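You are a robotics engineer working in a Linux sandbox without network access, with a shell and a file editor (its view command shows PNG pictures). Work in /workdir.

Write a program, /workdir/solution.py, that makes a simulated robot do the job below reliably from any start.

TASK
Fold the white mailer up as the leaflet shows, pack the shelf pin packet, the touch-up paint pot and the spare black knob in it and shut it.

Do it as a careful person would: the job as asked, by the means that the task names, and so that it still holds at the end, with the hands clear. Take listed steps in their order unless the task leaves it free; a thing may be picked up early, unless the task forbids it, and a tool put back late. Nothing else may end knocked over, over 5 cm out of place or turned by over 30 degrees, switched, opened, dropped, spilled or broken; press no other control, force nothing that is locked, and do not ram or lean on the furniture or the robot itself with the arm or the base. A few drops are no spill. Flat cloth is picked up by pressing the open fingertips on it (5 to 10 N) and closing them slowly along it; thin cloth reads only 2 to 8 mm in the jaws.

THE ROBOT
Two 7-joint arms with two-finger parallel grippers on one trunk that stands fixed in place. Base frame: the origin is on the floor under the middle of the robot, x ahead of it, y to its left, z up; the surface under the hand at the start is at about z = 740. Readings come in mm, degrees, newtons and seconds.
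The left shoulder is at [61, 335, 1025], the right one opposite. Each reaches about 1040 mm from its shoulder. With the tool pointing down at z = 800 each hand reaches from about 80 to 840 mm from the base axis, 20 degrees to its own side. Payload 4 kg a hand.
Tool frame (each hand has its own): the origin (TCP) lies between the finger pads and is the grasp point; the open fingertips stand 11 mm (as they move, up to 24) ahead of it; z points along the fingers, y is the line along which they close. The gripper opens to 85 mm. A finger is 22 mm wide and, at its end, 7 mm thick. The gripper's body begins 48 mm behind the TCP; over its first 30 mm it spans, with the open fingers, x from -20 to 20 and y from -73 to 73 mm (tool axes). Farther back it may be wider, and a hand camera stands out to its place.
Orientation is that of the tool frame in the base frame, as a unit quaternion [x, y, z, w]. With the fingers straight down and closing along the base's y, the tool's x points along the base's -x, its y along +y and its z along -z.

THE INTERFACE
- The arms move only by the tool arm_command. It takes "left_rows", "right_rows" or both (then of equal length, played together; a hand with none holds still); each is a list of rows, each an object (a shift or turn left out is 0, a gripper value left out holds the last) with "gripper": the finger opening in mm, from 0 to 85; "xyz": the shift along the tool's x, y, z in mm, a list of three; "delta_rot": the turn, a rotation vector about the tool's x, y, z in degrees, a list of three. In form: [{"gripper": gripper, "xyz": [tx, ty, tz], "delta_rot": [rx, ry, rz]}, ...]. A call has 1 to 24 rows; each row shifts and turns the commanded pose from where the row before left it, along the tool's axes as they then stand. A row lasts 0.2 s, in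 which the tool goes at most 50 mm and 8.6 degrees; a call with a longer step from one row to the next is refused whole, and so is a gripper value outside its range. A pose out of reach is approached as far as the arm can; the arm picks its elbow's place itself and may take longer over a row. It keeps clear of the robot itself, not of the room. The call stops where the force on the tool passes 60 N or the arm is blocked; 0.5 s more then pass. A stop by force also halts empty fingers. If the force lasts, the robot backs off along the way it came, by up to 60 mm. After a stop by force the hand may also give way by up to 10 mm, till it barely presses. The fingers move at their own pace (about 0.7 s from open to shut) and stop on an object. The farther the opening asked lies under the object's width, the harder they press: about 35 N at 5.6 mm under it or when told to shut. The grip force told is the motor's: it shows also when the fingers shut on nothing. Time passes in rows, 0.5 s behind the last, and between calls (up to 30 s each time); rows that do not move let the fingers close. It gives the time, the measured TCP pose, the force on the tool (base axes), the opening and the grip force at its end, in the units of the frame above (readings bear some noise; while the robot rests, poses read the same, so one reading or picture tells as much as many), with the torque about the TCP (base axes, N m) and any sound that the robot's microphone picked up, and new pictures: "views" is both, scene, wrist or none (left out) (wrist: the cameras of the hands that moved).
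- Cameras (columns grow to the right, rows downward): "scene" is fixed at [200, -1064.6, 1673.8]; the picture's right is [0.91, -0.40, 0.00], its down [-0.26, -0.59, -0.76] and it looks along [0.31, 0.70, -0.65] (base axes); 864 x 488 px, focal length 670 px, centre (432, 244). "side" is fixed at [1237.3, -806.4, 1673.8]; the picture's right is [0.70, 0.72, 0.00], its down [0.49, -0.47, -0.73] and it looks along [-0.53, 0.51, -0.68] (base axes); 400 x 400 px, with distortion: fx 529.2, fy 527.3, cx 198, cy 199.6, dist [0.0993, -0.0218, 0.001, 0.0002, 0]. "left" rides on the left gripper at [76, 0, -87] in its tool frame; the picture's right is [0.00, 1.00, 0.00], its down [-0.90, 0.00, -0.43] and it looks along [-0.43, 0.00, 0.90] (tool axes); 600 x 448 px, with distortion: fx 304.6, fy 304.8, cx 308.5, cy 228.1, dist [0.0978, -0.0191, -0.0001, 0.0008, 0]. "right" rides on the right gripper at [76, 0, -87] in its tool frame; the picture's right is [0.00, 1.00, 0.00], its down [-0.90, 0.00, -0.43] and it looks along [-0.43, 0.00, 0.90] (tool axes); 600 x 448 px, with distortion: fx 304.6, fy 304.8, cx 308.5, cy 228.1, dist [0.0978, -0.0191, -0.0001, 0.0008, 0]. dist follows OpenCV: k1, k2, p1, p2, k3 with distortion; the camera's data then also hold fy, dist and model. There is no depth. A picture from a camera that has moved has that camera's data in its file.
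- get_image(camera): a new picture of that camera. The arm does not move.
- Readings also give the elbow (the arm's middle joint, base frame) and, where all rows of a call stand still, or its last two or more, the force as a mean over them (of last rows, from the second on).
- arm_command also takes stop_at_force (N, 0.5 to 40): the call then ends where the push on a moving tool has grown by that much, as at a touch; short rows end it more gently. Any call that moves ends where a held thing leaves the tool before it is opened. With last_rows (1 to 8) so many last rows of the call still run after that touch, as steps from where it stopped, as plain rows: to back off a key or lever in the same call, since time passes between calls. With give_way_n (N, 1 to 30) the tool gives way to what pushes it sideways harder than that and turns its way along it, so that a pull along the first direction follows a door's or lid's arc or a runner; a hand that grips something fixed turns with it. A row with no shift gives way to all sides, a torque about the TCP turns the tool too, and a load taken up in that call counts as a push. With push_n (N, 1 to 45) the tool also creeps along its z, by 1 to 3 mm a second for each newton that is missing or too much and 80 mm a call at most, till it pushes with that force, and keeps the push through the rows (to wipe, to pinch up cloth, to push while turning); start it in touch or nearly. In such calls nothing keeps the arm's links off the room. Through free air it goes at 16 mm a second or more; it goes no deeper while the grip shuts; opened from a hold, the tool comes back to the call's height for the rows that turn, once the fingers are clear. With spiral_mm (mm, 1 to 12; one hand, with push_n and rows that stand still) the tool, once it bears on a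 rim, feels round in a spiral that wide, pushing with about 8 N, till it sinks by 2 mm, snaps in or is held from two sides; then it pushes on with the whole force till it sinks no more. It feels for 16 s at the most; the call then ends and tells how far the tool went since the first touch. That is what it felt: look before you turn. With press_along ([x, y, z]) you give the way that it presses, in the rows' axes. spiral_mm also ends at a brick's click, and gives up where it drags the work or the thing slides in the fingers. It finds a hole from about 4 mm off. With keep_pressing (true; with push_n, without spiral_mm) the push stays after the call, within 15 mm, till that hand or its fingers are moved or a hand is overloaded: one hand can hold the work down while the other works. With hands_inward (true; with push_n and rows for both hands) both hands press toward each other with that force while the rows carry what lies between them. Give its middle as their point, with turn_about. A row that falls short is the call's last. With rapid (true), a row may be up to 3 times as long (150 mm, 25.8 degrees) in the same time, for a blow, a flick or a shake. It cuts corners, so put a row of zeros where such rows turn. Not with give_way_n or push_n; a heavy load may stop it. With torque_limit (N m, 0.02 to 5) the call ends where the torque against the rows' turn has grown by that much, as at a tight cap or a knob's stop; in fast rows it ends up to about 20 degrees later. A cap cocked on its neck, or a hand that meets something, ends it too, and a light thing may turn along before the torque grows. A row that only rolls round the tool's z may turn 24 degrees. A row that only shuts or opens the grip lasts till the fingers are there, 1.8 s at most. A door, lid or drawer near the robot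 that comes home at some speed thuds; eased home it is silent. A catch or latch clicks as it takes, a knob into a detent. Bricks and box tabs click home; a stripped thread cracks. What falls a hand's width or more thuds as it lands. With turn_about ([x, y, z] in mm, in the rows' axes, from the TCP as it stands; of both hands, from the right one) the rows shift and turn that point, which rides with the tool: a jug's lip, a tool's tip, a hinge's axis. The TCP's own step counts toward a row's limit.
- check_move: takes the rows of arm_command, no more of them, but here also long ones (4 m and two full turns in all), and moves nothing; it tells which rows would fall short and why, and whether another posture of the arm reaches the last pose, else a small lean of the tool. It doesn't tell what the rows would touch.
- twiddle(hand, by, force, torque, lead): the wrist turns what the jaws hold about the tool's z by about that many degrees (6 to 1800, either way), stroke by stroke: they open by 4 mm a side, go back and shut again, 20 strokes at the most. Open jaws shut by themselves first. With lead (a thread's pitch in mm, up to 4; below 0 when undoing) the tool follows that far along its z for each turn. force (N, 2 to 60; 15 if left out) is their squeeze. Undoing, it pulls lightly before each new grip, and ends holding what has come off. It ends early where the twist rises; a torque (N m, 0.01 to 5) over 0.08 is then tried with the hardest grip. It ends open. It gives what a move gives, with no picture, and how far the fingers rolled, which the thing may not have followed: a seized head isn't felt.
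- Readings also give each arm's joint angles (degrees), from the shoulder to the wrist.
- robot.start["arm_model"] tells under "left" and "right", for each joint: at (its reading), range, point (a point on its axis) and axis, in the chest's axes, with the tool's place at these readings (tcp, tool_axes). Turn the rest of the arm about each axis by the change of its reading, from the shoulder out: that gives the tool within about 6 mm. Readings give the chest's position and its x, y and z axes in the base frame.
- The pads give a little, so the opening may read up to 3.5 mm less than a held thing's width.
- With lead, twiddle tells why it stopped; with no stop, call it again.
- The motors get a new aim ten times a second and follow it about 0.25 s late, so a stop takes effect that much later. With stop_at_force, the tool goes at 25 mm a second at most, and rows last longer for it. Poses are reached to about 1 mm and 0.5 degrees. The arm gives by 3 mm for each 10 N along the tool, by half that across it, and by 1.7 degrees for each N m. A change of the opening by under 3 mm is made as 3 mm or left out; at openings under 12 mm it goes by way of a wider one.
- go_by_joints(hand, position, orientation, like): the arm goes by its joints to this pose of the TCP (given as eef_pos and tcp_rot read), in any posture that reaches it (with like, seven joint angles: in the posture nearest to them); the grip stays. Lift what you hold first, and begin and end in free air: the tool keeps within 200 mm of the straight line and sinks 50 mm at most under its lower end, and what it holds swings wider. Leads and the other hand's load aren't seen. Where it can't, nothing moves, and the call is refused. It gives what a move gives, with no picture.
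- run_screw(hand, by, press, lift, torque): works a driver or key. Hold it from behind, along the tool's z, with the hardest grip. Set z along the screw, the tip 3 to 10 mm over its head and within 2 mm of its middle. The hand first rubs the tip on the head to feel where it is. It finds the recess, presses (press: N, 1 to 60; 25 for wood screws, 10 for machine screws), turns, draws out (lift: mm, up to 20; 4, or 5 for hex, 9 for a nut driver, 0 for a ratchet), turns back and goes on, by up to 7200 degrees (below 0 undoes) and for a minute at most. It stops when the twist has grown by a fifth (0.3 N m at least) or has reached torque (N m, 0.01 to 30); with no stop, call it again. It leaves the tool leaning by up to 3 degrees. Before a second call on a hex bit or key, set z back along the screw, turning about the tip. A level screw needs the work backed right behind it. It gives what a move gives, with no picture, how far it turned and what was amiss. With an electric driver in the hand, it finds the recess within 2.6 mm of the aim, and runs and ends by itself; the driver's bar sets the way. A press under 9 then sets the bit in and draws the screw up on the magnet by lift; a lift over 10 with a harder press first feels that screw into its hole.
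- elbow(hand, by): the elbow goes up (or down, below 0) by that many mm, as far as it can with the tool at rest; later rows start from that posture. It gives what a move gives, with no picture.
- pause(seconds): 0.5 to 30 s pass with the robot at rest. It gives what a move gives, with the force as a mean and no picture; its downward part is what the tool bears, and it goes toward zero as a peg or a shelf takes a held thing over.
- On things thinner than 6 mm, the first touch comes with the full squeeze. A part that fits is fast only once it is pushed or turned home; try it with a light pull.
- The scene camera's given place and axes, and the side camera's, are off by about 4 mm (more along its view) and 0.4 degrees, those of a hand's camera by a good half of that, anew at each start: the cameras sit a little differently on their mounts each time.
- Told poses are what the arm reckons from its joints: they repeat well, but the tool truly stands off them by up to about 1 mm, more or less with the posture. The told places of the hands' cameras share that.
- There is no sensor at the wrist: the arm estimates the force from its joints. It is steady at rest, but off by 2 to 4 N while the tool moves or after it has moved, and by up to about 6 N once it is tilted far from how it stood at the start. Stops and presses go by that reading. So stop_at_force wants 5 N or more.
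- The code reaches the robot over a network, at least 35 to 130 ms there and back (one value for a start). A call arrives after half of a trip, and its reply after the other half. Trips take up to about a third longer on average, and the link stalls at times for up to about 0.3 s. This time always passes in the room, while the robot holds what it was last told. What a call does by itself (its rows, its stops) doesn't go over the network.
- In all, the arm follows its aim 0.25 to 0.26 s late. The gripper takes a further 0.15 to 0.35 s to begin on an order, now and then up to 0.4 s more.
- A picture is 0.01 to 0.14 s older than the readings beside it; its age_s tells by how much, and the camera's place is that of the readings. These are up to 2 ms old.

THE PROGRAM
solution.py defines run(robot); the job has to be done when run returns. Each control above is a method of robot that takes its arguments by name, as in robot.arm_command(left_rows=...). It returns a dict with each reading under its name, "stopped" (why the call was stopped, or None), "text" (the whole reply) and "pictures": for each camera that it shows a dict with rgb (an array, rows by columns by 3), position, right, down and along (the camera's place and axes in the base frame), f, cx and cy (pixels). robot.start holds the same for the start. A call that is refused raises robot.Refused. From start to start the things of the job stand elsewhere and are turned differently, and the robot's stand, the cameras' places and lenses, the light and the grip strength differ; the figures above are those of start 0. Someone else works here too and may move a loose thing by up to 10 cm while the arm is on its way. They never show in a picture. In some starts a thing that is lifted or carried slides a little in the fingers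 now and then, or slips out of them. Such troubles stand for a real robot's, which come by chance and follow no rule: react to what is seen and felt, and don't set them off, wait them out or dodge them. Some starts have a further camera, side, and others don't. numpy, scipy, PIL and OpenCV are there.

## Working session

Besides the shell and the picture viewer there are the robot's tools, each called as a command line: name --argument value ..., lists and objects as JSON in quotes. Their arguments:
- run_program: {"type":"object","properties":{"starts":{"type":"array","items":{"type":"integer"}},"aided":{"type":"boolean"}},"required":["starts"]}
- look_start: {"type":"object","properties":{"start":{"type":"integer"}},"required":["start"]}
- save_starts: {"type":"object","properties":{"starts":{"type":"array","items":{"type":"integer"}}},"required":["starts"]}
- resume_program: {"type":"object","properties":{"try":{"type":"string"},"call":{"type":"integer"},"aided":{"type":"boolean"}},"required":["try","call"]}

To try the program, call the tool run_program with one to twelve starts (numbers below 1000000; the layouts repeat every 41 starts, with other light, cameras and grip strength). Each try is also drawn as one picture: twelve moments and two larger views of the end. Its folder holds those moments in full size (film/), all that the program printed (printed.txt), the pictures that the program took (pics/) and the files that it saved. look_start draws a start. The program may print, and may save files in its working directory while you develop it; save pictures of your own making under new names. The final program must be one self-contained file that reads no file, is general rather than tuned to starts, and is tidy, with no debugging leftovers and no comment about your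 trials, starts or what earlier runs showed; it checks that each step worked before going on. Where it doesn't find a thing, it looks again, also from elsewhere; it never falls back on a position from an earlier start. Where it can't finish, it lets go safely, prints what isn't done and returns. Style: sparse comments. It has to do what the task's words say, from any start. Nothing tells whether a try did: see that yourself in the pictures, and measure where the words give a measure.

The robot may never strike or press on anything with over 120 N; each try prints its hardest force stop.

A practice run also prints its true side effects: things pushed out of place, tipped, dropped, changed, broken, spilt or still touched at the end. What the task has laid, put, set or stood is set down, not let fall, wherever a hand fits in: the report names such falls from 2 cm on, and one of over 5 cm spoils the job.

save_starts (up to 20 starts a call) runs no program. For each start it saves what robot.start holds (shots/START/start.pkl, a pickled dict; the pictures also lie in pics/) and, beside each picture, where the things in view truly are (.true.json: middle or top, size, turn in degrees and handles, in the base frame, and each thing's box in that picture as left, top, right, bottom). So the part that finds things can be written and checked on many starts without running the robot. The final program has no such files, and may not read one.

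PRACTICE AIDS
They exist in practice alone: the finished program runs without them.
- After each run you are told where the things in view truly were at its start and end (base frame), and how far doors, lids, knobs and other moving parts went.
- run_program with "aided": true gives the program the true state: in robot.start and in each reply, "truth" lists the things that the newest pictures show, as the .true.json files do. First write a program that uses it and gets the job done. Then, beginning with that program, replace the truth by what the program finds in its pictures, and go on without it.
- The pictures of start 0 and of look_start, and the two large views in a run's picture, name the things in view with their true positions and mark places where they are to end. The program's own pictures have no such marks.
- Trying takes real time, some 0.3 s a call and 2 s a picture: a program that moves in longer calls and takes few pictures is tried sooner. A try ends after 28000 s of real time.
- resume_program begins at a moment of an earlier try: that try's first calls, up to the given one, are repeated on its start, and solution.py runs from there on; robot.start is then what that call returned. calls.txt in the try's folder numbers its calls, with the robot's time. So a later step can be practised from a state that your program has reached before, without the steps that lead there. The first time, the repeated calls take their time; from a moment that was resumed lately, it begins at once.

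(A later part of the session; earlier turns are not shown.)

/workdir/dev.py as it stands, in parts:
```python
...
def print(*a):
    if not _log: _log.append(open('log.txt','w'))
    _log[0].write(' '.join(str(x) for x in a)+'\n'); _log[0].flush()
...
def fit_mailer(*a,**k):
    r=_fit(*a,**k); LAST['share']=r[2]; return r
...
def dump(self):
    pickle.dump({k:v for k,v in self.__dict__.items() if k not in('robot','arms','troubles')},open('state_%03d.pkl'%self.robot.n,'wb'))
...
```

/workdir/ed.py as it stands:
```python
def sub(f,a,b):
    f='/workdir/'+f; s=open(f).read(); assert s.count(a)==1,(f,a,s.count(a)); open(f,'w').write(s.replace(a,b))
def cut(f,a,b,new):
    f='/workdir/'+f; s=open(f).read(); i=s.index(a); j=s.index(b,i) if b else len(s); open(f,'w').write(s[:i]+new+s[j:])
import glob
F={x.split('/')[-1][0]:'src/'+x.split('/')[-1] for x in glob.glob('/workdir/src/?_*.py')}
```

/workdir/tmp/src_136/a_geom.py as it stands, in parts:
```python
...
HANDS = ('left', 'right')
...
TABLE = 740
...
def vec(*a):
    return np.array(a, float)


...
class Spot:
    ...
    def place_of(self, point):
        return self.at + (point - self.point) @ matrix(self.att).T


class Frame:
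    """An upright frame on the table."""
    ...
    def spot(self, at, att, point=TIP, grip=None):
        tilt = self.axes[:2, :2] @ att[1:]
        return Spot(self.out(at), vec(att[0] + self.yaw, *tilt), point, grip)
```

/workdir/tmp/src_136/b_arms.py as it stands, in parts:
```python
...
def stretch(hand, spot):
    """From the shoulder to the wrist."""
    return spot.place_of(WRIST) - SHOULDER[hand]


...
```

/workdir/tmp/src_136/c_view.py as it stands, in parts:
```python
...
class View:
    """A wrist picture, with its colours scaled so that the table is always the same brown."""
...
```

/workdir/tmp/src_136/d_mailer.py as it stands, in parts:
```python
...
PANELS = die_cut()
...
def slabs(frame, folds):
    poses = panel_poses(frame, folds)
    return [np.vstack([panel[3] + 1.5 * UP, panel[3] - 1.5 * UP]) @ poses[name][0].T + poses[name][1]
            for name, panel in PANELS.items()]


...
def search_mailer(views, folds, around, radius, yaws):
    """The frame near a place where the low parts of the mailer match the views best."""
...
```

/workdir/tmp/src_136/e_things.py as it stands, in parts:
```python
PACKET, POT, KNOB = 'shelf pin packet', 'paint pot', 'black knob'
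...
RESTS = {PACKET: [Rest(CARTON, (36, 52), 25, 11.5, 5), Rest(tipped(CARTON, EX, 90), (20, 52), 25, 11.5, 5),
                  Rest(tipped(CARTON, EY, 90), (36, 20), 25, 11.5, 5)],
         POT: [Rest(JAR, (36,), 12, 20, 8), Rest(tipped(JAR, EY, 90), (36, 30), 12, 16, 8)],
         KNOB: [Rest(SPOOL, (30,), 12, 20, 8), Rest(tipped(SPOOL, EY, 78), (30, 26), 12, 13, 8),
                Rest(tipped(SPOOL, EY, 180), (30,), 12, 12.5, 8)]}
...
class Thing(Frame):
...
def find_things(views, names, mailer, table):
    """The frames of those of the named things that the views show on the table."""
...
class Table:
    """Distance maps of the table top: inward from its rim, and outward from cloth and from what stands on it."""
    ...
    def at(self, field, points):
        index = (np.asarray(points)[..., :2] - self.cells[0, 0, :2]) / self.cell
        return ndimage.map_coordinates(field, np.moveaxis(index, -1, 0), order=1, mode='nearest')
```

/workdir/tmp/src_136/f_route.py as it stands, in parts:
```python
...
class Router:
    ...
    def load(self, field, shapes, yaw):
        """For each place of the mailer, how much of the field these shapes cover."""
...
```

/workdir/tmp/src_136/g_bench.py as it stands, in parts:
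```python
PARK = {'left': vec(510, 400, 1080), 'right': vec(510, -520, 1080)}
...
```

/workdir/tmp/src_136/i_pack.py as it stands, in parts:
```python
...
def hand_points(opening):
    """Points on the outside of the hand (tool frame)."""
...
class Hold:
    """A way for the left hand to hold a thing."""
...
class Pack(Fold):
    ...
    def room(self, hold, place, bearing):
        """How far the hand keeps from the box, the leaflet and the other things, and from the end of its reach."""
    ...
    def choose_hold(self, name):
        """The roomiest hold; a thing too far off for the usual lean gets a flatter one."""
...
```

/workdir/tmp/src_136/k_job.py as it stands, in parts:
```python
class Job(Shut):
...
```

```bash
cd /workdir && sed -n 28,140p src/e_things.py; ls -d runs/13[345]_* runs/12[0-9]_* | while read d; do echo $d $(ls $d | grep -c state_); done | tr '\n' ' '; ls *.py tmp/*.py | tr '\n' ' '
```

```text
class Thing(Frame):
    def __init__(self, x, y, yaw, rest):
        super().__init__(x, y, TABLE, yaw)
        self.rest = rest


def likeness(view, name, hidden):
    """From -1 to 1: yellow for the packet; colourless, or darker than any shadow, for the other two."""
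    r, g, b = np.moveaxis(view.rgb, -1, 0)
    if name == PACKET:
        like = np.minimum((g - 1.27 * b) / (g + 0.1) / 0.1 - 2, (r - 0.75 * g) / 0.05)
    else:
        around = np.minimum(cv2.morphologyEx(r, cv2.MORPH_CLOSE, np.ones((75, 75), np.uint8)), BROWN[0]) + 0.01
        like = np.maximum(3 - (np.maximum(r, g) - b) / (r + b + 0.15) / 0.035, (0.35 - r / around) / 0.08)
    return np.clip(like, -1, 1) * view.seen * (1 - hidden)


def match_rest(views, likes, rest, near):
    """Slides the shape to where it covers most of its colour. Returns the thing and how well it fits, up to 1."""
    def tally(place, margin=0):
        parts = list(map(Thing(*place, rest).out, rest.parts))
        covers = [view.cover(parts) for view in views]
        if margin:
            covers = [cv2.dilate(c, np.ones((margin, margin), np.uint8)) - c for c in covers]
        return sum(cv2.mean(like, c)[0] * cv2.countNonZero(c) for like, c in zip(likes, covers)), covers

    oblong = len(rest.widths) > 1
    place, ways = vec(*near[:2], 0), np.diag([1, 1, 3])[:2 + oblong]
    for step in (4, 4, 2, 2, 1, 1, 0.5):
        if oblong and step == 4:
            place = max((place + yaw * UP for yaw in range(0, 360, 15)), key=lambda p: tally(p)[0])
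        best = tally(place)[0]
        for trial in np.vstack([ways, -ways]) * step:
            score = tally(place + trial)[0]
            if score > best:
                best, place = score, place + trial
    means = []
    for margin in (0, 9):
        score, covers = tally(place, margin)
        area = sum(cv2.mean(abs(like), c)[0] * cv2.countNonZero(c) for like, c in zip(likes, covers))
        means.append(score / max(area, 150))
    return Thing(*place, rest), (means[0] - means[1]) / 2


def match_thing(views, likes, name, near, likely):
    """A thing that has fallen may lie another way up than is likely."""
    first = match_rest(views, likes, likely, near)
    others = [match_rest(views, likes, rest, near) for rest in RESTS[name] if rest is not likely and first[1] < 0.85]
    return max([first] + [(thing, quality - 0.07) for thing, quality in others], key=lambda fit: fit[1])


def find_things(views, names, mailer, table):
    """The frames of those of the named things that the views show on the table."""
    hidden = [cv2.dilate(view.cover(mailer), np.ones((5, 5), np.uint8)) for view in views]
    found = {}
    for kind in ([n for n in names if n == PACKET], [n for n in names if n != PACKET]):
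        if not kind:
            continue
        likes = [likeness(view, kind[0], h) for view, h in zip(views, hidden)]
        seen = sum(view.read(like, view.project(table.cells + 18 * UP)) for view, like in zip(views, likes))
        size = RADIUS[kind[-1]] / table.cell
        score = cv2.GaussianBlur(seen, (0, 0), 0.5 * size) - cv2.GaussianBlur(seen, (0, 0), 1.4 * size)
        score *= (table.inside > 0) & (table.cloth > 0) & (table.standing > 0)
        fits = []
        for _ in range(len(kind) + 3):
            _, top, _, (i, j) = cv2.minMaxLoc(score)
            cv2.circle(score, (i, j), int(1.8 * size), 0, -1)
            if top > 0.25:
                fits += [(*match_thing(views, likes, name, table.cells[j, i], RESTS[name][0]), name) for name in kind]
        for frame, quality, name in sorted(fits, key=lambda fit: -fit[1]):
            apart = all(np.linalg.norm(frame.origin - other.origin) > 25 for other in found.values())
            if quality > 0.55 and apart and name not in found and table.at(table.standing, [frame.origin])[0] > 12:
                found[name] = frame
    return found


class Table:
    """Distance maps of the table top: inward from its rim, and outward from cloth and from what stands on it."""
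    cell = 4

    def __init__(self, views, mailer):
        y, x = np.meshgrid(np.arange(-760, 480, self.cell), np.arange(200, 1000, self.cell))
        self.cells = np.stack([x, y, 0 * x + TABLE], -1).astype(float)
        brown, green, card, seen = np.zeros((4, *x.shape))
        for view in views:
            r, g, b = np.moveaxis(view.rgb + 0.01, -1, 0)
            uv = view.project(self.cells)
            bare = view.seen * (1 - view.cover(mailer))
            brown += view.read(bare * (abs(r / g - 1.31) < 0.08) * (abs(g / b - 1.28) < 0.12) * (r > 0.3), uv)
            green += self.green(view, mailer)
            card += view.read(view.seen - bare, uv)
            seen += view.read(bare, uv)
        top = self.hull(ndimage.binary_opening(brown > np.maximum(0.5, 0.4 * seen), iterations=3))
        cloth = self.hull(green > 0)
        self.inside = -self.distance(top)
        self.near = np.percentile([x[column, 0].min() for column in top.T if column.any()], 30)
        self.left = y[top].max()
        beyond = (self.inside < 0) & (x > self.near + 330)
        taken = (self.inside > 0) & (brown < 0.5) & (card < 0.5) & (x > self.near + 330) | beyond
        self.cloth = self.distance(cloth)
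        self.standing = self.distance(ndimage.binary_opening(taken & ~cloth, iterations=9))

    def green(self, view, mailer):
        r, g, b = np.moveaxis(view.rgb + 0.01, -1, 0)
        green = view.read(view.seen * (1 - view.cover(mailer)) * (g > 1.12 * r) * (g > b), view.project(self.cells))
        return ndimage.binary_opening(ndimage.binary_closing(green > 0.5, iterations=2), iterations=3)

    def follow_cloth(self, view, mailer):
        self.cloth = self.distance((self.cloth < 0) | self.green(view, mailer) & (self.cloth < 100))

    @staticmethod
runs/120_start37 0 runs/121_start37 0 runs/122_start37 0 runs/123_start37 0 runs/124_start37 0 runs/125_start37 0 runs/126_start31 18 runs/126_start33 21 runs/126_start37 19 runs/126_start39 22 runs/127_start33 2 runs/128_start21 4 runs/128_start30 4 runs/128_start39 5 runs/129_start14 16 runs/129_start21 17 runs/129_start22 16 runs/129_start32 16 runs/133_start1016 0 runs/134_start1016 0 runs/135_start1007 24 runs/135_start1015 23 runs/135_start1016 23 dev.py ed.py fake.py g.py geo.py kin.py lib.py maps.py mont.py pv.py rect.py solution.py tab.py tab2.py tmp/before.py tmp/h_fold_103.py tmp/lint.py tmp/mk.py tmp/old_fold.py tmp/reach1.py tmp/solution_105.py tmp/solution_116.py tmp/solution_118.py tmp/solution_131.py tmp/solution_136.py tmp/t1.py tmp/t10.py tmp/t11.py tmp/t12.py tmp/t13.py tmp/t14.py tmp/t15.py tmp/t16.py tmp/t17.py tmp/t18.py tmp/t2.py tmp/t20.py tmp/t21.py tmp/t22.py tmp/t23.py tmp/t24.py tmp/t25.py tmp/t26.py tmp/t27.py tmp/t28.py tmp/t29.py tmp/t3.py tmp/t30.py tmp/t31.py tmp/t32.py tmp/t33.py tmp/t34.py tmp/t4.py tmp/t5.py tmp/t6.py tmp/t7.py tmp/t8.py tmp/t9.py 
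```

```bash
cd /workdir && sed -n 1,12p src/c_view.py >/dev/null; sed -n '/^class View/,/def project/p' src/c_view.py; cat lib.py | head -40; cat runs/137_start1037/pics/$(ls runs/137_start1037/pics | grep json | sed -n 6p) | head -c 900; ls runs/137_start1037/pics | grep png | head -12 | tr '\n' ' '; sed -n 120,200p dev.py
```

```text
class View:
    """A wrist picture, with its colours scaled so that the table is always the same brown."""

    def __init__(self, hand, picture, arms, error, table):
        self.hand, self.error = hand, error
        self.position = np.array(picture['position'], float)
        self.axes = np.column_stack([picture[k] for k in ('right', 'down', 'along')]).astype(float)
        self.focal = vec(picture['f'], picture.get('fy', picture['f']))
        self.centre = vec(picture['cx'], picture['cy'])
        self.dist = np.array(picture.get('dist', [0] * 5), float)
        rgb = cv2.GaussianBlur(picture['rgb'].astype(np.float32), (0, 0), 0.7)
        self.seen = self.unhidden(rgb.shape[:2], arms)
        self.rgb = rgb * (BROWN / self.table_colour(rgb)).astype(np.float32)
        self.rate(table)

    def rate(self, table):
        """white is 1 on card and 0 on the table, in shade too. card is 1 for yes, -1 for no and 0 for unknown."""
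        r, g, b = np.moveaxis(np.log(self.rgb + 0.02), -1, 0)
        self.white = np.clip(1 - 2.1 * abs(r - b) - 4 * np.maximum(abs(g - 0.48 * r - 0.52 * b) - 0.05, 0), 0, 1)
        lit = np.clip(self.rgb.max(2) / 0.08 - 2, 0, 1)
        self.plain, cluttered = self.seen, 0
        if table:
            ground = self.ground()
            # The cloth's hem and checks would pass for card.
            self.white = np.where(table.at(table.cloth, ground) < 12, ndimage.grey_opening(self.white, 9), self.white)
            cluttered = table.at(table.standing, ground) < 26
            self.plain = self.seen * (table.at(table.inside, ground) > 6) * ~cluttered
        card = np.clip((self.white - np.where(self.plain, 0.38, 0.62)) / 0.15, -1, 1)
        self.card = np.minimum(card, lit * (1 - cluttered)) * self.seen

    def ground(self):
        """Where each pixel's ray meets the plane of the table."""
        pixels = np.indices(self.seen.shape)[::-1].reshape(2, -1).T
        flat = cv2.undistortPoints(((pixels - self.centre) / self.focal)[:, None], np.eye(3), self.dist)[:, 0]
        rays = np.column_stack([flat, np.ones(len(flat))]) @ self.axes.T
        ends = self.position + rays * (TABLE - self.position[2]) / np.minimum(rays[:, 2:], -0.01)
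        return ends.reshape(*self.seen.shape, 3)

    def table_colour(self, rgb):
        pixels = rgb[:320, 100:-100][self.seen[:320, 100:-100] > 0]
        r, g, b = pixels.T
        brown = pixels[(r > 1.18 * g) & (g > 1.12 * b) & (b > 0.4 * r) & (r > 50)]
        if len(brown) < 500:
            return BROWN * max(np.percentile(rgb, 97), 1)
        redness = brown[:, 0] / brown[:, 1]
        return np.median(brown[redness > np.percentile(redness, 85) - 0.08], 0)

    def unhidden(self, size, arms):
        mask = np.ones(size, np.uint8)
        apart = np.sign(OWN_HAND[:, :1] - 304) * (1.2, 0) * max(arms.width(self.hand) - SHUT, 0)
        cv2.fillPoly(mask, [(OWN_HAND + apart).astype(np.int32)], 0)
        other = OTHER[self.hand]
        joints = [arms.where(other, vec(x, 0, z)) for x, z in ((0, 15), (0, -45), (25, -130), (0, -310))]
        joints.append(arms.now[other + '_elbow'])
        steps = np.linspace(0, 4, 50)
        balls = np.column_stack([np.interp(steps, range(5), c) for c in np.array(joints).T])
        depths = (balls - self.position) @ self.axes[:, 2]
        for uv, depth, radius in zip(self.project(balls), depths, np.interp(steps, range(5), [25, 80, 95, 65, 70])):
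            if depth > radius:
                cv2.circle(mask, tuple(int(c) for c in uv), int(self.focal[0] * radius / depth), 0, -1)
        return mask

    def project(self, points, error=None):
import math
import numpy as np
import cv2
from scipy.spatial.transform import Rotation as Rot, Slerp

_log=[]
def print(*a):
    if not _log: _log.append(open('log.txt','w'))
    _log[0].write(' '.join(str(x) for x in a)+'\n'); _log[0].flush()

np.set_printoptions(suppress=True,linewidth=200)
def unit(v):
    v=np.asarray(v,float); return v/np.linalg.norm(v)

def frame(z,y):
    z=unit(z); y=np.asarray(y,float); y=unit(y-z*(y@z))
    return np.column_stack([np.cross(y,z),y,z])

def project(cam,P):
    P=np.asarray(P,float)-cam['position']
    z=P@cam['along']; x=P@cam['right']/z; y=P@cam['down']/z
    d=cam.get('dist')
    if d is not None:
        r2=x*x+y*y; k=1+d[0]*r2+d[1]*r2*r2+d[4]*r2**3
        x,y=x*k+2*d[2]*x*y+d[3]*(r2+2*x*x), y*k+d[2]*(r2+2*y*y)+2*d[3]*x*y
    return np.stack([cam['cx']+cam['f']*x,cam['cy']+cam.get('fy',cam['f'])*y],-1)

class Bot:
    def __init__(s,robot):
        s.r=robot; s.last=robot.start
        s.p={h:np.array(s.last[h+'_eef_pos'],float) for h in('left','right')}
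        s.R={h:Rot.from_quat(s.last[h+'_tcp_rot']).as_matrix() for h in('left','right')}
    def meas(s,h):
        return np.array(s.last[h+'_eef_pos'],float),Rot.from_quat(s.last[h+'_tcp_rot']).as_matrix()
    def sync(s,h):
        s.p[h],s.R[h]=s.meas(h)
    def rows(s,h,way,step=45,rstep=8):
        p,R=s.p[h],s.R[h]; out=[]
        for w in way:
            q=np.asarray(w[0],float) if w[0] is not None else p; Q=w[1] if w[1] is not None else R
{"position": [551.6, -278.7, 1190.0], "right": [0.9963, -0.0854, 0.0026], "down": [-0.0852, -0.9906, 0.1066], "along": [-0.0065, -0.1065, -0.9943], "f": 304.6, "cx": 308.5, "cy": 228.1, "fy": 304.8, "dist": [0.0978, -0.0191, -0.0001, 0.0008, 0], "model": "radial", "age_s": 0.019}000_left.png 000_right.png 000_scene.png 000_side.png 008_right.png 012_right.png 017_left.png 021_left.png 025_left.png 029_left.png 036_right.png 041_right.png             r=g0(self,hand,s,**o); R=self.robot
            for c in cams:
                try: R.get_image(camera=c)
                except R.Refused: pass
            f=true_folds(R.T); m=R.T.get('white mailer',{'centre':(0,0,0),'yaw':0}); B=self.box
            print('  S#%d'%R.n,ln,'pt',B.into(self.arms.where(hand,s.point)),'F',(self.arms.force(hand)@B.axes).round(),'box',B.into(m['centre']),'%.0f'%wrap(m['yaw']-B.yaw),m.get('tilt') or '',*[f'{nm(k)}={f[k]:.0f}' for k in keys if k in f])
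        return r
    Bench.go=_g
def resume(J,run):
    import os,re
    start=re.search(r'start\d+',os.getcwd()); t=J.robot.start['time']
    for d in glob.glob(f'/workdir/runs/{run}_'+(start[0] if start else '*')):
        for l in open(d+'/calls.txt'):
            n,tt=l.split()[:2]; f=d+'/state_%03d.pkl'%int(n)
            if abs(float(tt)-t)<0.3 and os.path.exists(f): restore(J,f); J.robot.n=int(n); return
    raise Exception('no state '+os.getcwd())
def joints(tol=0):
    m0=Arms.move
    def _t(self,ways,*a,**k):
        try: return m0(self,ways,*a,**k)
        finally:
            for h in ways: print('   J#%d'%self.robot.n,caller(),h,self.told(h).round(),self.att[h].round(),np.round(self.now[h+'_joint angles']).astype(int),np.round(self.now[h+'_elbow']).astype(int))
    Arms.move=_t
_bear=Fold.bear
def _b(self,hand,force):
    z=self.arms.told(hand)[2]; f=self.arms.force(hand)[2]; _bear(self,hand,force)
    if VERBOSE: print('   bear',hand,'%.0f mm %.0f -> %.0f N'%(z-self.arms.told(hand)[2],f,self.arms.force(hand)[2]))
Fold.bear=_b; VERBOSE=0
def watch():
    m0=Arms.move; was={}
    def _t(self,ways,*a,**k):
        try: return m0(self,ways,*a,**k)
        finally:
            for h in ways:
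                j=np.array(self.now[h+'_joint angles']); bad=abs(j[[0,2,4]]).max()>115 or abs(j[6])>170 or j[1]>115 or j[3]>141 or self.now[h+'_elbow'][2]<900
                if bad and not was.get(h): print('   J#%d'%self.robot.n,caller(),h,self.told(h).round(),self.att[h].round(),np.round(j).astype(int))
                was[h]=bad
    Arms.move=_t
def trace2(fns,keys,cams=('scene','side'),pics=False):
    """state after every move inside these functions"""
    m0=Arms.move
    def _t(self,ways,*a,**k):
        st=[x for x in traceback.extract_stack() if '/src/' in x.filename and x.name in fns]
        try: return m0(self,ways,*a,**k)
        finally:
            if st:
                R=self.robot
                for c in cams:
                    try: R.get_image(camera=c)
                    except R.Refused: pass
                f=true_folds(R.T); B=JOB[0].box; m=R.T['white mailer']
                print(' T#%d'%R.n,st[-1].name[:6],st[-1].lineno,*[f'{h[0]}{B.into(self.where(h))} F{(self.force(h)@B.axes).round().astype(int)} w{self.width(h):.1f}' for h in ways],'box',B.into(m['centre']).round().astype(int),'%.0f'%wrap(m['yaw']-B.yaw),m.get('tilt') or '',*[f'{nm(k)}={f[k]:.0f}' for k in keys if k in f])
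    Arms.move=_t
JOB=[]
def wall(s): return [('outer',s),('top',s),('inner',s),('ear',s,-1),('ear',s,1),'back']
def held(J):
    x=J.held.into(J.box.origin)[0]; J.box=Frame(*J.held.out([x,0,0]),J.held.yaw)
def part(robot,state,fn):
    robot=Spy(robot); J=Job(robot); JOB.append(J); restore(J,'/workdir/runs/'+state+'.pkl'); robot.n=int(state[-3:])
    try: fn(J)
    except Exception: print(traceback.format_exc()[-400:])
def shut_off(J,dy):
    J.backstop(); J.box=Frame(*J.box.out([0,dy,0]),J.box.yaw); J.crease_tuck(); J.tuck_in()
def locking(J,hand):
    held(J); side=SIDE[hand]; J.roll_in(hand); J.folds.update(dict.fromkeys([('ear',side,1),('ear',side,-1),'front','back']+wall(side)[:3],90)); J.lock_wall(hand); J.let_go(OTHER[hand])
_hv=Pack.hover
def _h(self,name):
    was=self.things.get(name); r=_hv(self,name); d=np.linalg.norm(self.things[name].origin-was.origin) if was else 999
    if d>8: print('   MOVED',name,round(d),self.things[name].origin[:2])
    return r
Pack.hover=_h
_sd=Pack.set_down
def _d(self,place,bearing,up):
    w=self.arms.width('left'); name=self.load[0].name; _sd(self,place,bearing,up)
    if up!=73: print('   set aside',name)
Pack.set_down=_d
def roll_log():
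    m0=Arms.move
    def _t(self,ways,*a,**k):
        st=[x for x in traceback.extract_stack() if '/src/' in x.filename and x.name not in('go','move','<lambda>','ease')]
        r=m0(self,ways,*a,**k); f=st[-1]; R=self.robot; B=JOB[0].box
```

```bash
cd /workdir && ./D "dev.drive(robot,last=-1)" && cat solution.py
```

```text
import sys; sys.path.insert(0,'/workdir'); import dev
def run(robot):
    dev.drive(robot,last=-1)
```

run_program --starts '[1037]' --aided true

```text
start 1037: the program ran to its end; ended at 83 s after 33 calls; force stops 0; side effects: none; picture: runs/138_start1037/film.png
truly, at the start (base frame, mm): white mailer middle [473.0, -111.0, 741.0], turned -79.0 degrees; shelf pin packet middle [476.0, 164.0, 750.0], turned 8.0 degrees; white mailer inside top [477.0, -110.0, 743.0], turned -79.0 degrees; touch-up paint pot middle [380.0, 191.0, 755.0], turned -66.0 degrees; spare black knob middle [709.0, 188.0, 752.0], turned -57.0 degrees; white mailer front wall middle [389.0, -127.0, 741.0], turned to 0.0 degrees (shut 90.0, open 0.0); white mailer right front ear middle [410.0, -234.0, 741.0], turned to -0.0 degrees (shut 90.0, open 0.0); white mailer right outer wall middle [495.0, -227.0, 741.0], turned to -0.0 degrees (shut 90.0, open 0.0); white mailer right wall top middle [501.0, -259.0, 741.0], turned to 0.0 degrees (shut 90.0, open 0.0); white mailer back wall middle [558.0, -95.0, 741.0], turned to -0.0 degrees (shut 90.0, open 0.0); white mailer left inner wall middle [439.0, 69.0, 741.0], turned to 0.0 degrees (shut 90.0, open 0.0); white mailer left front ear middle [369.0, -18.0, 741.0], turned to -0.0 degrees (shut 90.0, open 0.0); white mailer right back ear middle [576.0, -203.0, 741.0], turned to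 0.0 degrees (shut 90.0, open 0.0); white mailer right inner wall middle [507.0, -291.0, 741.0], turned to 0.0 degrees (shut 90.0, open 0.0); white mailer left outer wall middle [451.0, 5.0, 741.0], turned to -0.0 degrees (shut 90.0, open 0.0); white mailer left wall top middle [445.0, 37.0, 741.0], turned to 0.0 degrees (shut 90.0, open 0.0)
truly, at the end (base frame, mm): white mailer middle [473.0, -111.0, 741.0], turned -79.0 degrees; shelf pin packet middle [476.0, 164.0, 750.0], turned 8.0 degrees; white mailer inside top [477.0, -110.0, 743.0], turned -79.0 degrees; touch-up paint pot middle [380.0, 191.0, 755.0], turned -66.0 degrees; spare black knob middle [709.0, 188.0, 752.0], turned -57.0 degrees; green cloth middle [526.0, -549.0, 741.0], its own corners [[365.0, -739.0, 741.0], [670.0, -738.0, 741.0], [676.0, -373.0, 741.0], [371.0, -374.0, 741.0]], 100% lying open; white mailer right inner wall middle [507.0, -291.0, 741.0], turned to 0.0 degrees (shut 90.0, open 0.0); stain bottle middle [543.0, -797.0, 773.0], turned -90.0 degrees; roller sleeve middle [625.0, -797.0, 778.0], turned 90.0 degrees; filler tub middle [455.0, -797.0, 761.0], turned -90.0 degrees; white mailer right wall top middle [501.0, -259.0, 741.0], turned to 0.0 degrees (shut 90.0, open 0.0); white mailer right outer wall middle [495.0, -227.0, 741.0], turned to -0.0 degrees (shut 90.0, open 0.0)
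truly, parts that move: white mailer front wall turns from 90 (shut) to 0 (open) degrees: 0 at the start, 0 to 0 on the way, 0 at the end; white mailer right front ear turns from 90 (shut) to 0 (open) degrees: -0 at the start, -0 to -0 on the way, -0 at the end; white mailer right outer wall turns from 90 (shut) to 0 (open) degrees: -0 at the start, -0 to -0 on the way, -0 at the end; white mailer right wall top turns from 90 (shut) to 0 (open) degrees: 0 at the start, 0 to 0 on the way, 0 at the end; white mailer back wall turns from 90 (shut) to 0 (open) degrees: -0 at the start, -0 to -0 on the way, -0 at the end; white mailer left inner wall turns from 90 (shut) to 0 (open) degrees: 0 at the start, 0 to 0 on the way, 0 at the end; white mailer left front ear turns from 90 (shut) to 0 (open) degrees: -0 at the start, -0 to -0 on the way, -0 at the end; white mailer right back ear turns from 90 (shut) to 0 (open) degrees: 0 at the start, 0 to 0 on the way, 0 at the end
```

```bash
cd /workdir && ./B >/dev/null; ls runs/138_start1037 | grep state; cat > tmp/reach1.py <<'E'
import dev, pickle, glob
from dev import *
from builtins import print
J=Job.__new__(Job)
J.__dict__.update(pickle.load(open(glob.glob('runs/138_start1037/state_*.pkl')[0],'rb')))
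J.box=Frame(474,-137,TABLE,180)
J.packed={PACKET,POT}
print('table near',J.table.near,'left',J.table.left)
f=Thing(794,220,0,RESTS[KNOB][0])
J.things={KNOB:f}
hold,b=J.choose_hold(KNOB)
print(hold.lean,b)
for lean in (f.rest.lean,38,50,60):
  h=Hold(KNOB,f.rest,f.rest.widths[0],lean)
  print('lean',lean)
  for bb in range(0,360,15):
    s=h.spot(f.origin,bb)
    pts=s.place_of(hand_points(h.opening))
    print('  ',bb,'room %.0f'%J.room(h,f.origin,bb),'arm %.0f'%np.linalg.norm(stretch('left',s)),'arm70 %.0f'%np.linalg.norm(stretch('left',h.spot(f.origin,bb,70))),'stand %.0f'%J.table.at(J.table.standing,pts).min(), 'low %.0f'%(pts[:,2].min()-TABLE)) if np.linalg.norm(stretch('left',s))<760 else 0
T=J.table
im=np.stack([T.inside>0,T.standing<0,T.cloth<0],-1).astype(np.uint8)*200
im=cv2.resize(im,None,fx=3,fy=3,interpolation=0)
cv2.circle(im,(int((220+760)/4*3),int((794-200)/4*3)),11,(255,255,255),-1)
cv2.imwrite('tmp/m.png',im[::-1,::-1])
E
./R tmp/reach1.py
```

```text
state_032.pkl
table near 332.0 left 248
12 255
lean 12
   75 room -106 arm 754 arm70 762 stand -106 low 13
   90 room -99 arm 736 arm70 745 stand -99 low 13
   105 room -106 arm 719 arm70 728 stand -106 low 13
   120 room -104 arm 703 arm70 712 stand -104 low 13
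   135 room -82 arm 690 arm70 699 stand -82 low 13
   150 room -63 arm 681 arm70 690 stand -63 low 13
   165 room -54 arm 677 arm70 686 stand -54 low 13
   180 room -47 arm 677 arm70 686 stand -47 low 13
   195 room -45 arm 683 arm70 692 stand -45 low 13
   210 room -38 arm 693 arm70 702 stand -38 low 13
   225 room -27 arm 706 arm70 715 stand -27 low 13
   240 room -23 arm 722 arm70 731 stand -23 low 13
   255 room -18 arm 740 arm70 748 stand -15 low 13
   270 room -39 arm 757 arm70 765 stand -39 low 13
lean 38
   90 room -150 arm 738 arm70 741 stand -150 low 10
   105 room -132 arm 686 arm70 688 stand -132 low 10
   120 room -106 arm 635 arm70 638 stand -106 low 10
   135 room -81 arm 592 arm70 595 stand -81 low 10
   150 room -71 arm 560 arm70 563 stand -71 low 10
   165 room -62 arm 543 arm70 546 stand -62 low 10
   180 room -47 arm 545 arm70 548 stand -47 low 10
   195 room -35 arm 565 arm70 568 stand -35 low 10
   210 room -19 arm 599 arm70 602 stand -19 low 10
   225 room -7 arm 645 arm70 648 stand -7 low 10
   240 room -10 arm 696 arm70 698 stand -10 low 10
   255 room -26 arm 748 arm70 750 stand -17 low 10
lean 50
   90 room -150 arm 747 arm70 745 stand -150 low 9
   105 room -136 arm 682 arm70 680 stand -136 low 9
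   120 room -107 arm 619 arm70 617 stand -107 low 9
   135 room -81 arm 563 arm70 560 stand -81 low 9
   150 room -76 arm 520 arm70 517 stand -76 low 9
   165 room -64 arm 498 arm70 495 stand -64 low 9
   180 room -47 arm 500 arm70 497 stand -47 low 9
   195 room -31 arm 527 arm70 524 stand -31 low 9
   210 room -12 arm 573 arm70 570 stand -12 low 9
   225 room -6 arm 631 arm70 628 stand -6 low 9
   240 room -12 arm 695 arm70 693 stand -12 low 9
   255 room -37 arm 759 arm70 757 stand -23 low 9
lean 60
   90 room -148 arm 759 arm70 752 stand -148 low -15
   105 room -129 arm 686 arm70 679 stand -129 low -15
   120 room -104 arm 614 arm70 607 stand -104 low -15
   135 room -84 arm 550 arm70 541 stand -84 low -15
   150 room -78 arm 500 arm70 490 stand -78 low -15
   165 room -66 arm 474 arm70 464 stand -66 low -15
   180 room -47 arm 476 arm70 466 stand -47 low -15
   195 room -28 arm 508 arm70 498 stand -28 low -15
   210 room -10 arm 561 arm70 553 stand -10 low -15
   225 room -6 arm 628 arm70 620 stand -6 low -15
   240 room -13 arm 700 arm70 693 stand -13 low -15
```

View /workdir/tmp/m.png

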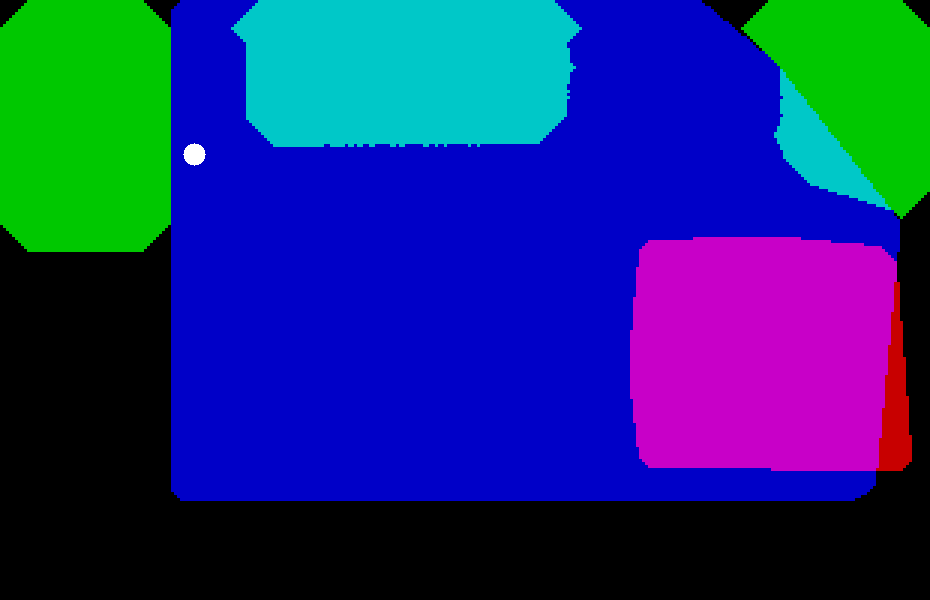

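View /workdir/runs/137_start1037/film.png

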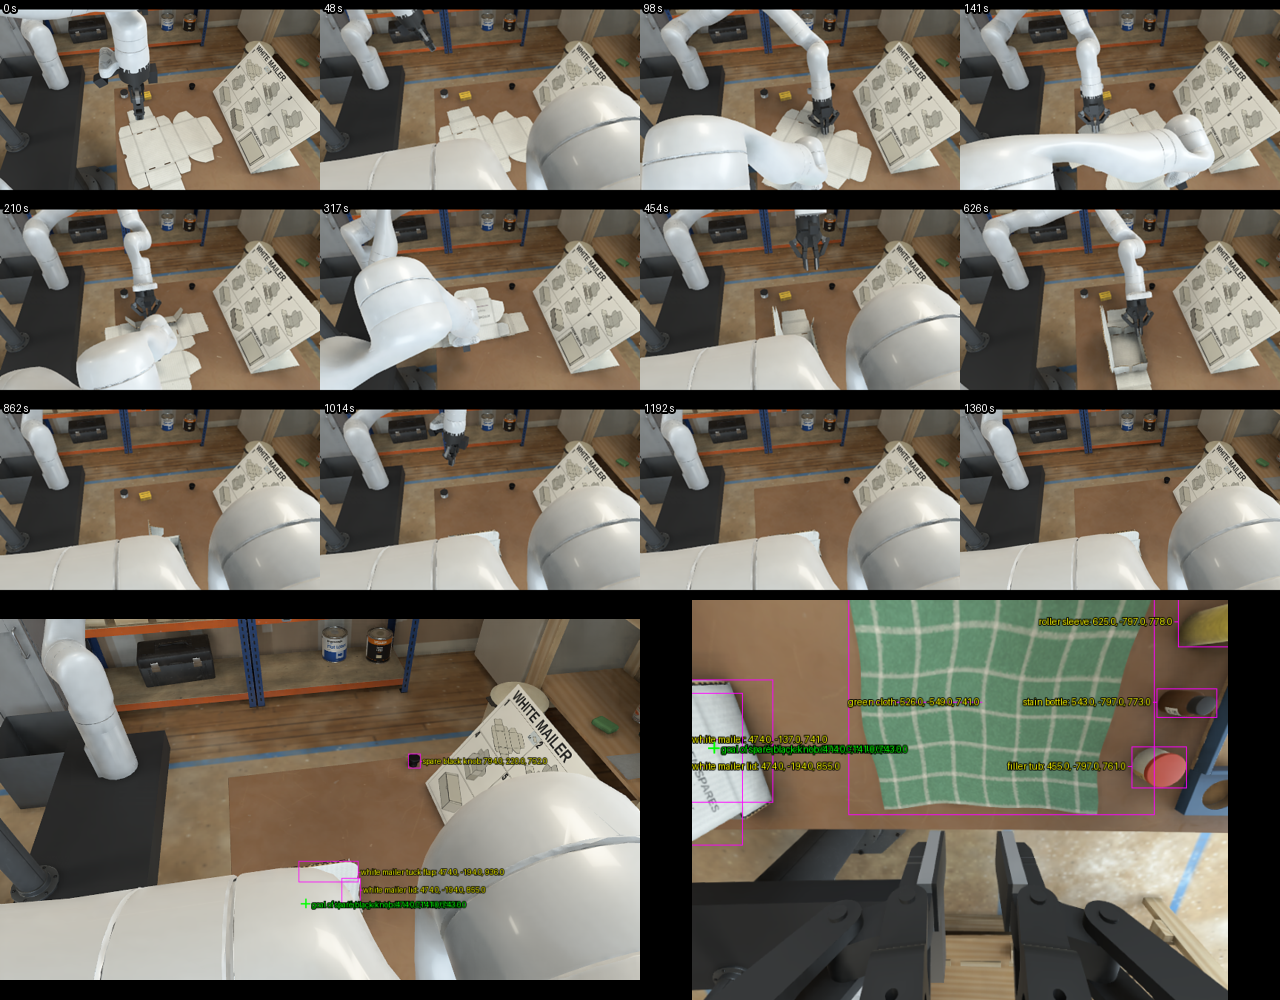

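```bash
cd /workdir && ./M -c 4 -s 0.65 $(ls runs/137_start1038/pics/*.png | tail -16 | head -12)
```

```text
12 (1560, 873)
```

View /workdir/tmp/m.png

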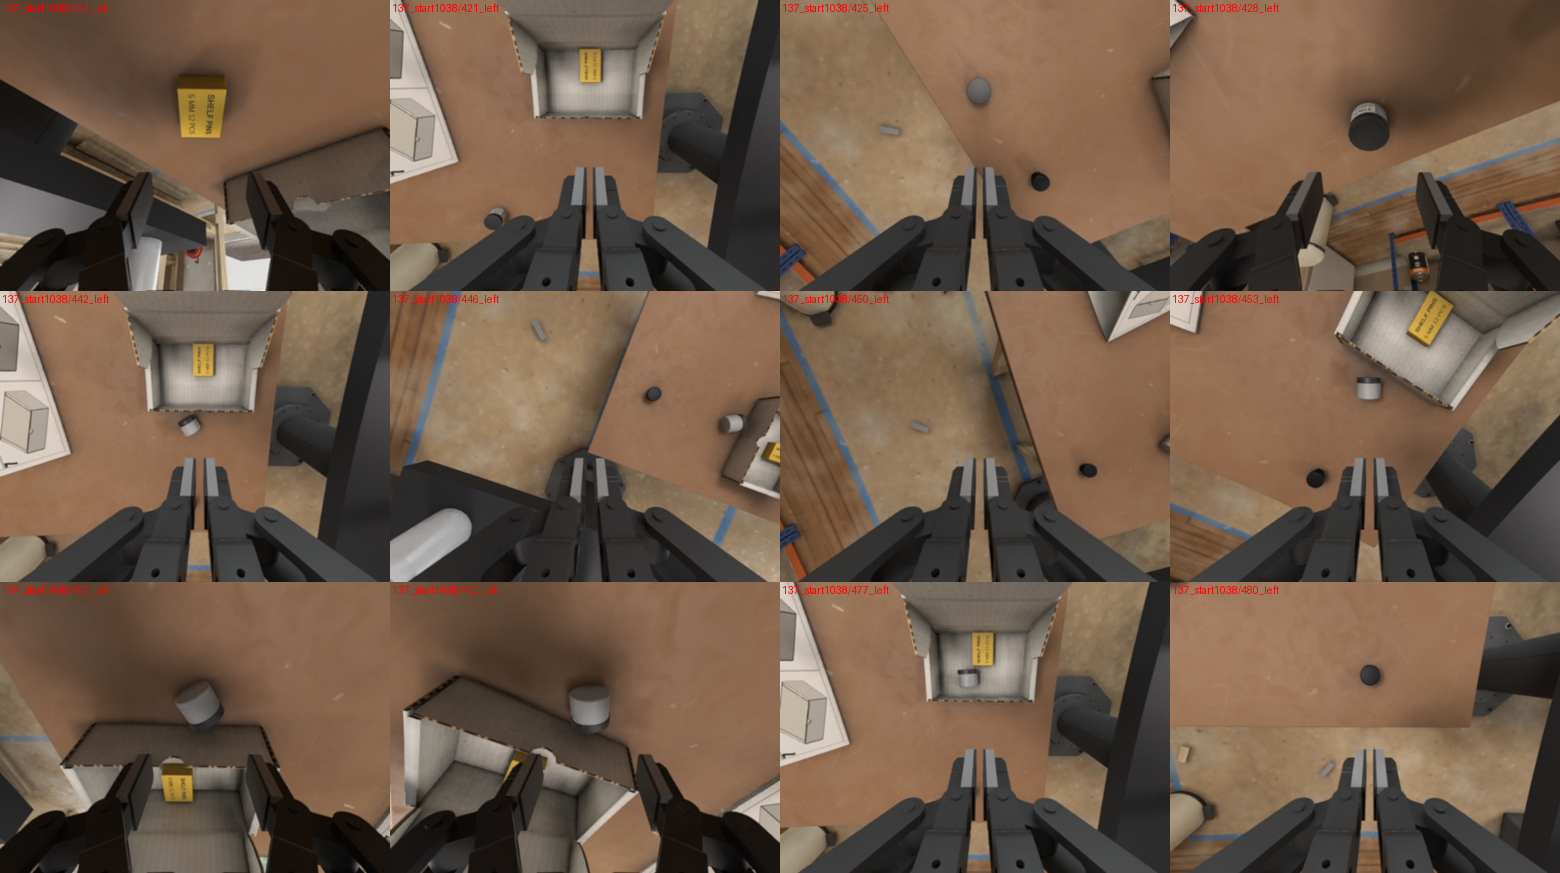

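```bash
cd /workdir && cat > tmp/tabs.py <<'E'
import dev, pickle, glob, json, sys
from dev import *
from builtins import print
from PIL import Image
from multiprocessing import Pool
class A:
    now={'left_elbow':[200,500,1400],'right_elbow':[200,-600,1400]}
    def width(s,h): return 4
    def where(s,h,p): return PARK[h]+np.diag([1,-1,-1])@p
def one(s):
    d=glob.glob(f'runs/13[1267]_start{s}')[0]
    fs=[f for f in sorted(glob.glob(d+'/pics/*.png')) if '/000_' not in f][:4]
    err={h:np.zeros(6) for h in HANDS}; V=[]
    for f in fs:
        p=json.load(open(f[:-3]+'json')); p['rgb']=np.array(Image.open(f).convert('RGB'))
        V.append(View('left' if 'left' in f else 'right',p,A(),err,None))
    folds=dict.fromkeys(PANELS,0)
    box=search_mailer(V,{},vec(560,-150,TABLE),300,range(0,360,4)); box,_,share=fit_mailer(V,box,{},calibrate=True)
    for v in V: v.rgb=v.rgb.astype(np.float16); v.white=v.card=v.plain=None
    pickle.dump((V,box),open(f'tmp/survey_{s%41}.pkl','wb'))
    return s,round(share,2)
if __name__=='__main__':
    with Pool(6) as P: print(P.map(one,range(1007,1048)))
E
nproc; time ./R tmp/tabs.py
```

```text
2
[(1007, np.float64(0.97)), (1008, np.float64(0.98)), (1009, np.float64(0.98)), (1010, np.float64(0.97)), (1011, np.float64(0.99)), (1012, np.float64(0.95)), (1013, np.float64(0.98)), (1014, np.float64(0.98)), (1015, np.float64(0.94)), (1016, np.float64(0.97)), (1017, np.float64(0.95)), (1018, np.float64(0.95)), (1019, np.float64(0.95)), (1020, np.float64(0.97)), (1021, np.float64(0.92)), (1022, np.float64(0.99)), (1023, np.float64(0.94)), (1024, np.float64(0.95)), (1025, np.float64(0.98)), (1026, np.float64(0.98)), (1027, np.float64(0.97)), (1028, np.float64(0.97)), (1029, np.float64(0.99)), (1030, np.float64(0.98)), (1031, np.float64(0.98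)), (1032, np.float64(0.97)), (1033, np.float64(0.99)), (1034, np.float64(0.97)), (1035, np.float64(0.98)), (1036, np.float64(0.98)), (1037, np.float64(0.99)), (1038, np.float64(0.97)), (1039, np.float64(0.99)), (1040, np.float64(0.96)), (1041, np.float64(0.96)), (1042, np.float64(0.98)), (1043, np.float64(0.98)), (1044, np.float64(0.96)), (1045, np.float64(0.9)), (1046, np.float64(0.9)), (1047, np.float64(0.95))]
real	1m1.987s
user	2m1.115s
sys	0m1.199s
```

```bash
cd /workdir && ./R - <<'E'
from ed import *
sub(F['e'],"beyond = (self.inside < 0) & (x > self.near + 330)\n        taken = (self.inside > 0) & (brown < 0.5) & (card < 0.5) & (x > self.near + 330) | beyond\n",
 "hidden = (self.inside < 0) & (y < self.left) | (self.inside > 0) & (brown < 0.5) & (card < 0.5)\n        taken = hidden & (x > self.near + 330)\n")
E
cat > tmp/tabs2.py <<'E'
import dev, pickle
from dev import *
from builtins import print
ims=[]
for k in range(41):
    V,box=pickle.load(open(f'tmp/survey_{k}.pkl','rb'))
    for v in V: v.rgb=v.rgb.astype(np.float32)
    M=slabs(box,dict.fromkeys(PANELS,0)); T=Table(V,M); th=find_things(V,list(RESTS),M,T)
    pickle.dump((T,{n:(f.origin,f.yaw) for n,f in th.items()},box),open(f'tmp/table_{k}.pkl','wb'))
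    im=np.stack([T.inside>0,T.standing<0,T.cloth<0],-1).astype(np.uint8)*200
    for f in th.values(): cv2.circle(im,(int((f.origin[1]+760)/4),int((f.origin[0]-200)/4)),4,(255,255,255),-1)
    im=np.ascontiguousarray(im[::-1,::-1][:,:230]); cv2.putText(im,f'{k} {len(th)}',(2,190),0,0.5,(255,255,255)); im[:,0]=128; im[0]=128; ims.append(im)
ims+=[0*ims[0]]
cv2.imwrite('tmp/m.png',np.vstack([np.hstack(ims[i:i+7]) for i in range(0,42,7)]))
E
time ./R tmp/tabs2.py
```

```text
real	1m41.305s
user	1m40.457s
sys	0m0.495s
```

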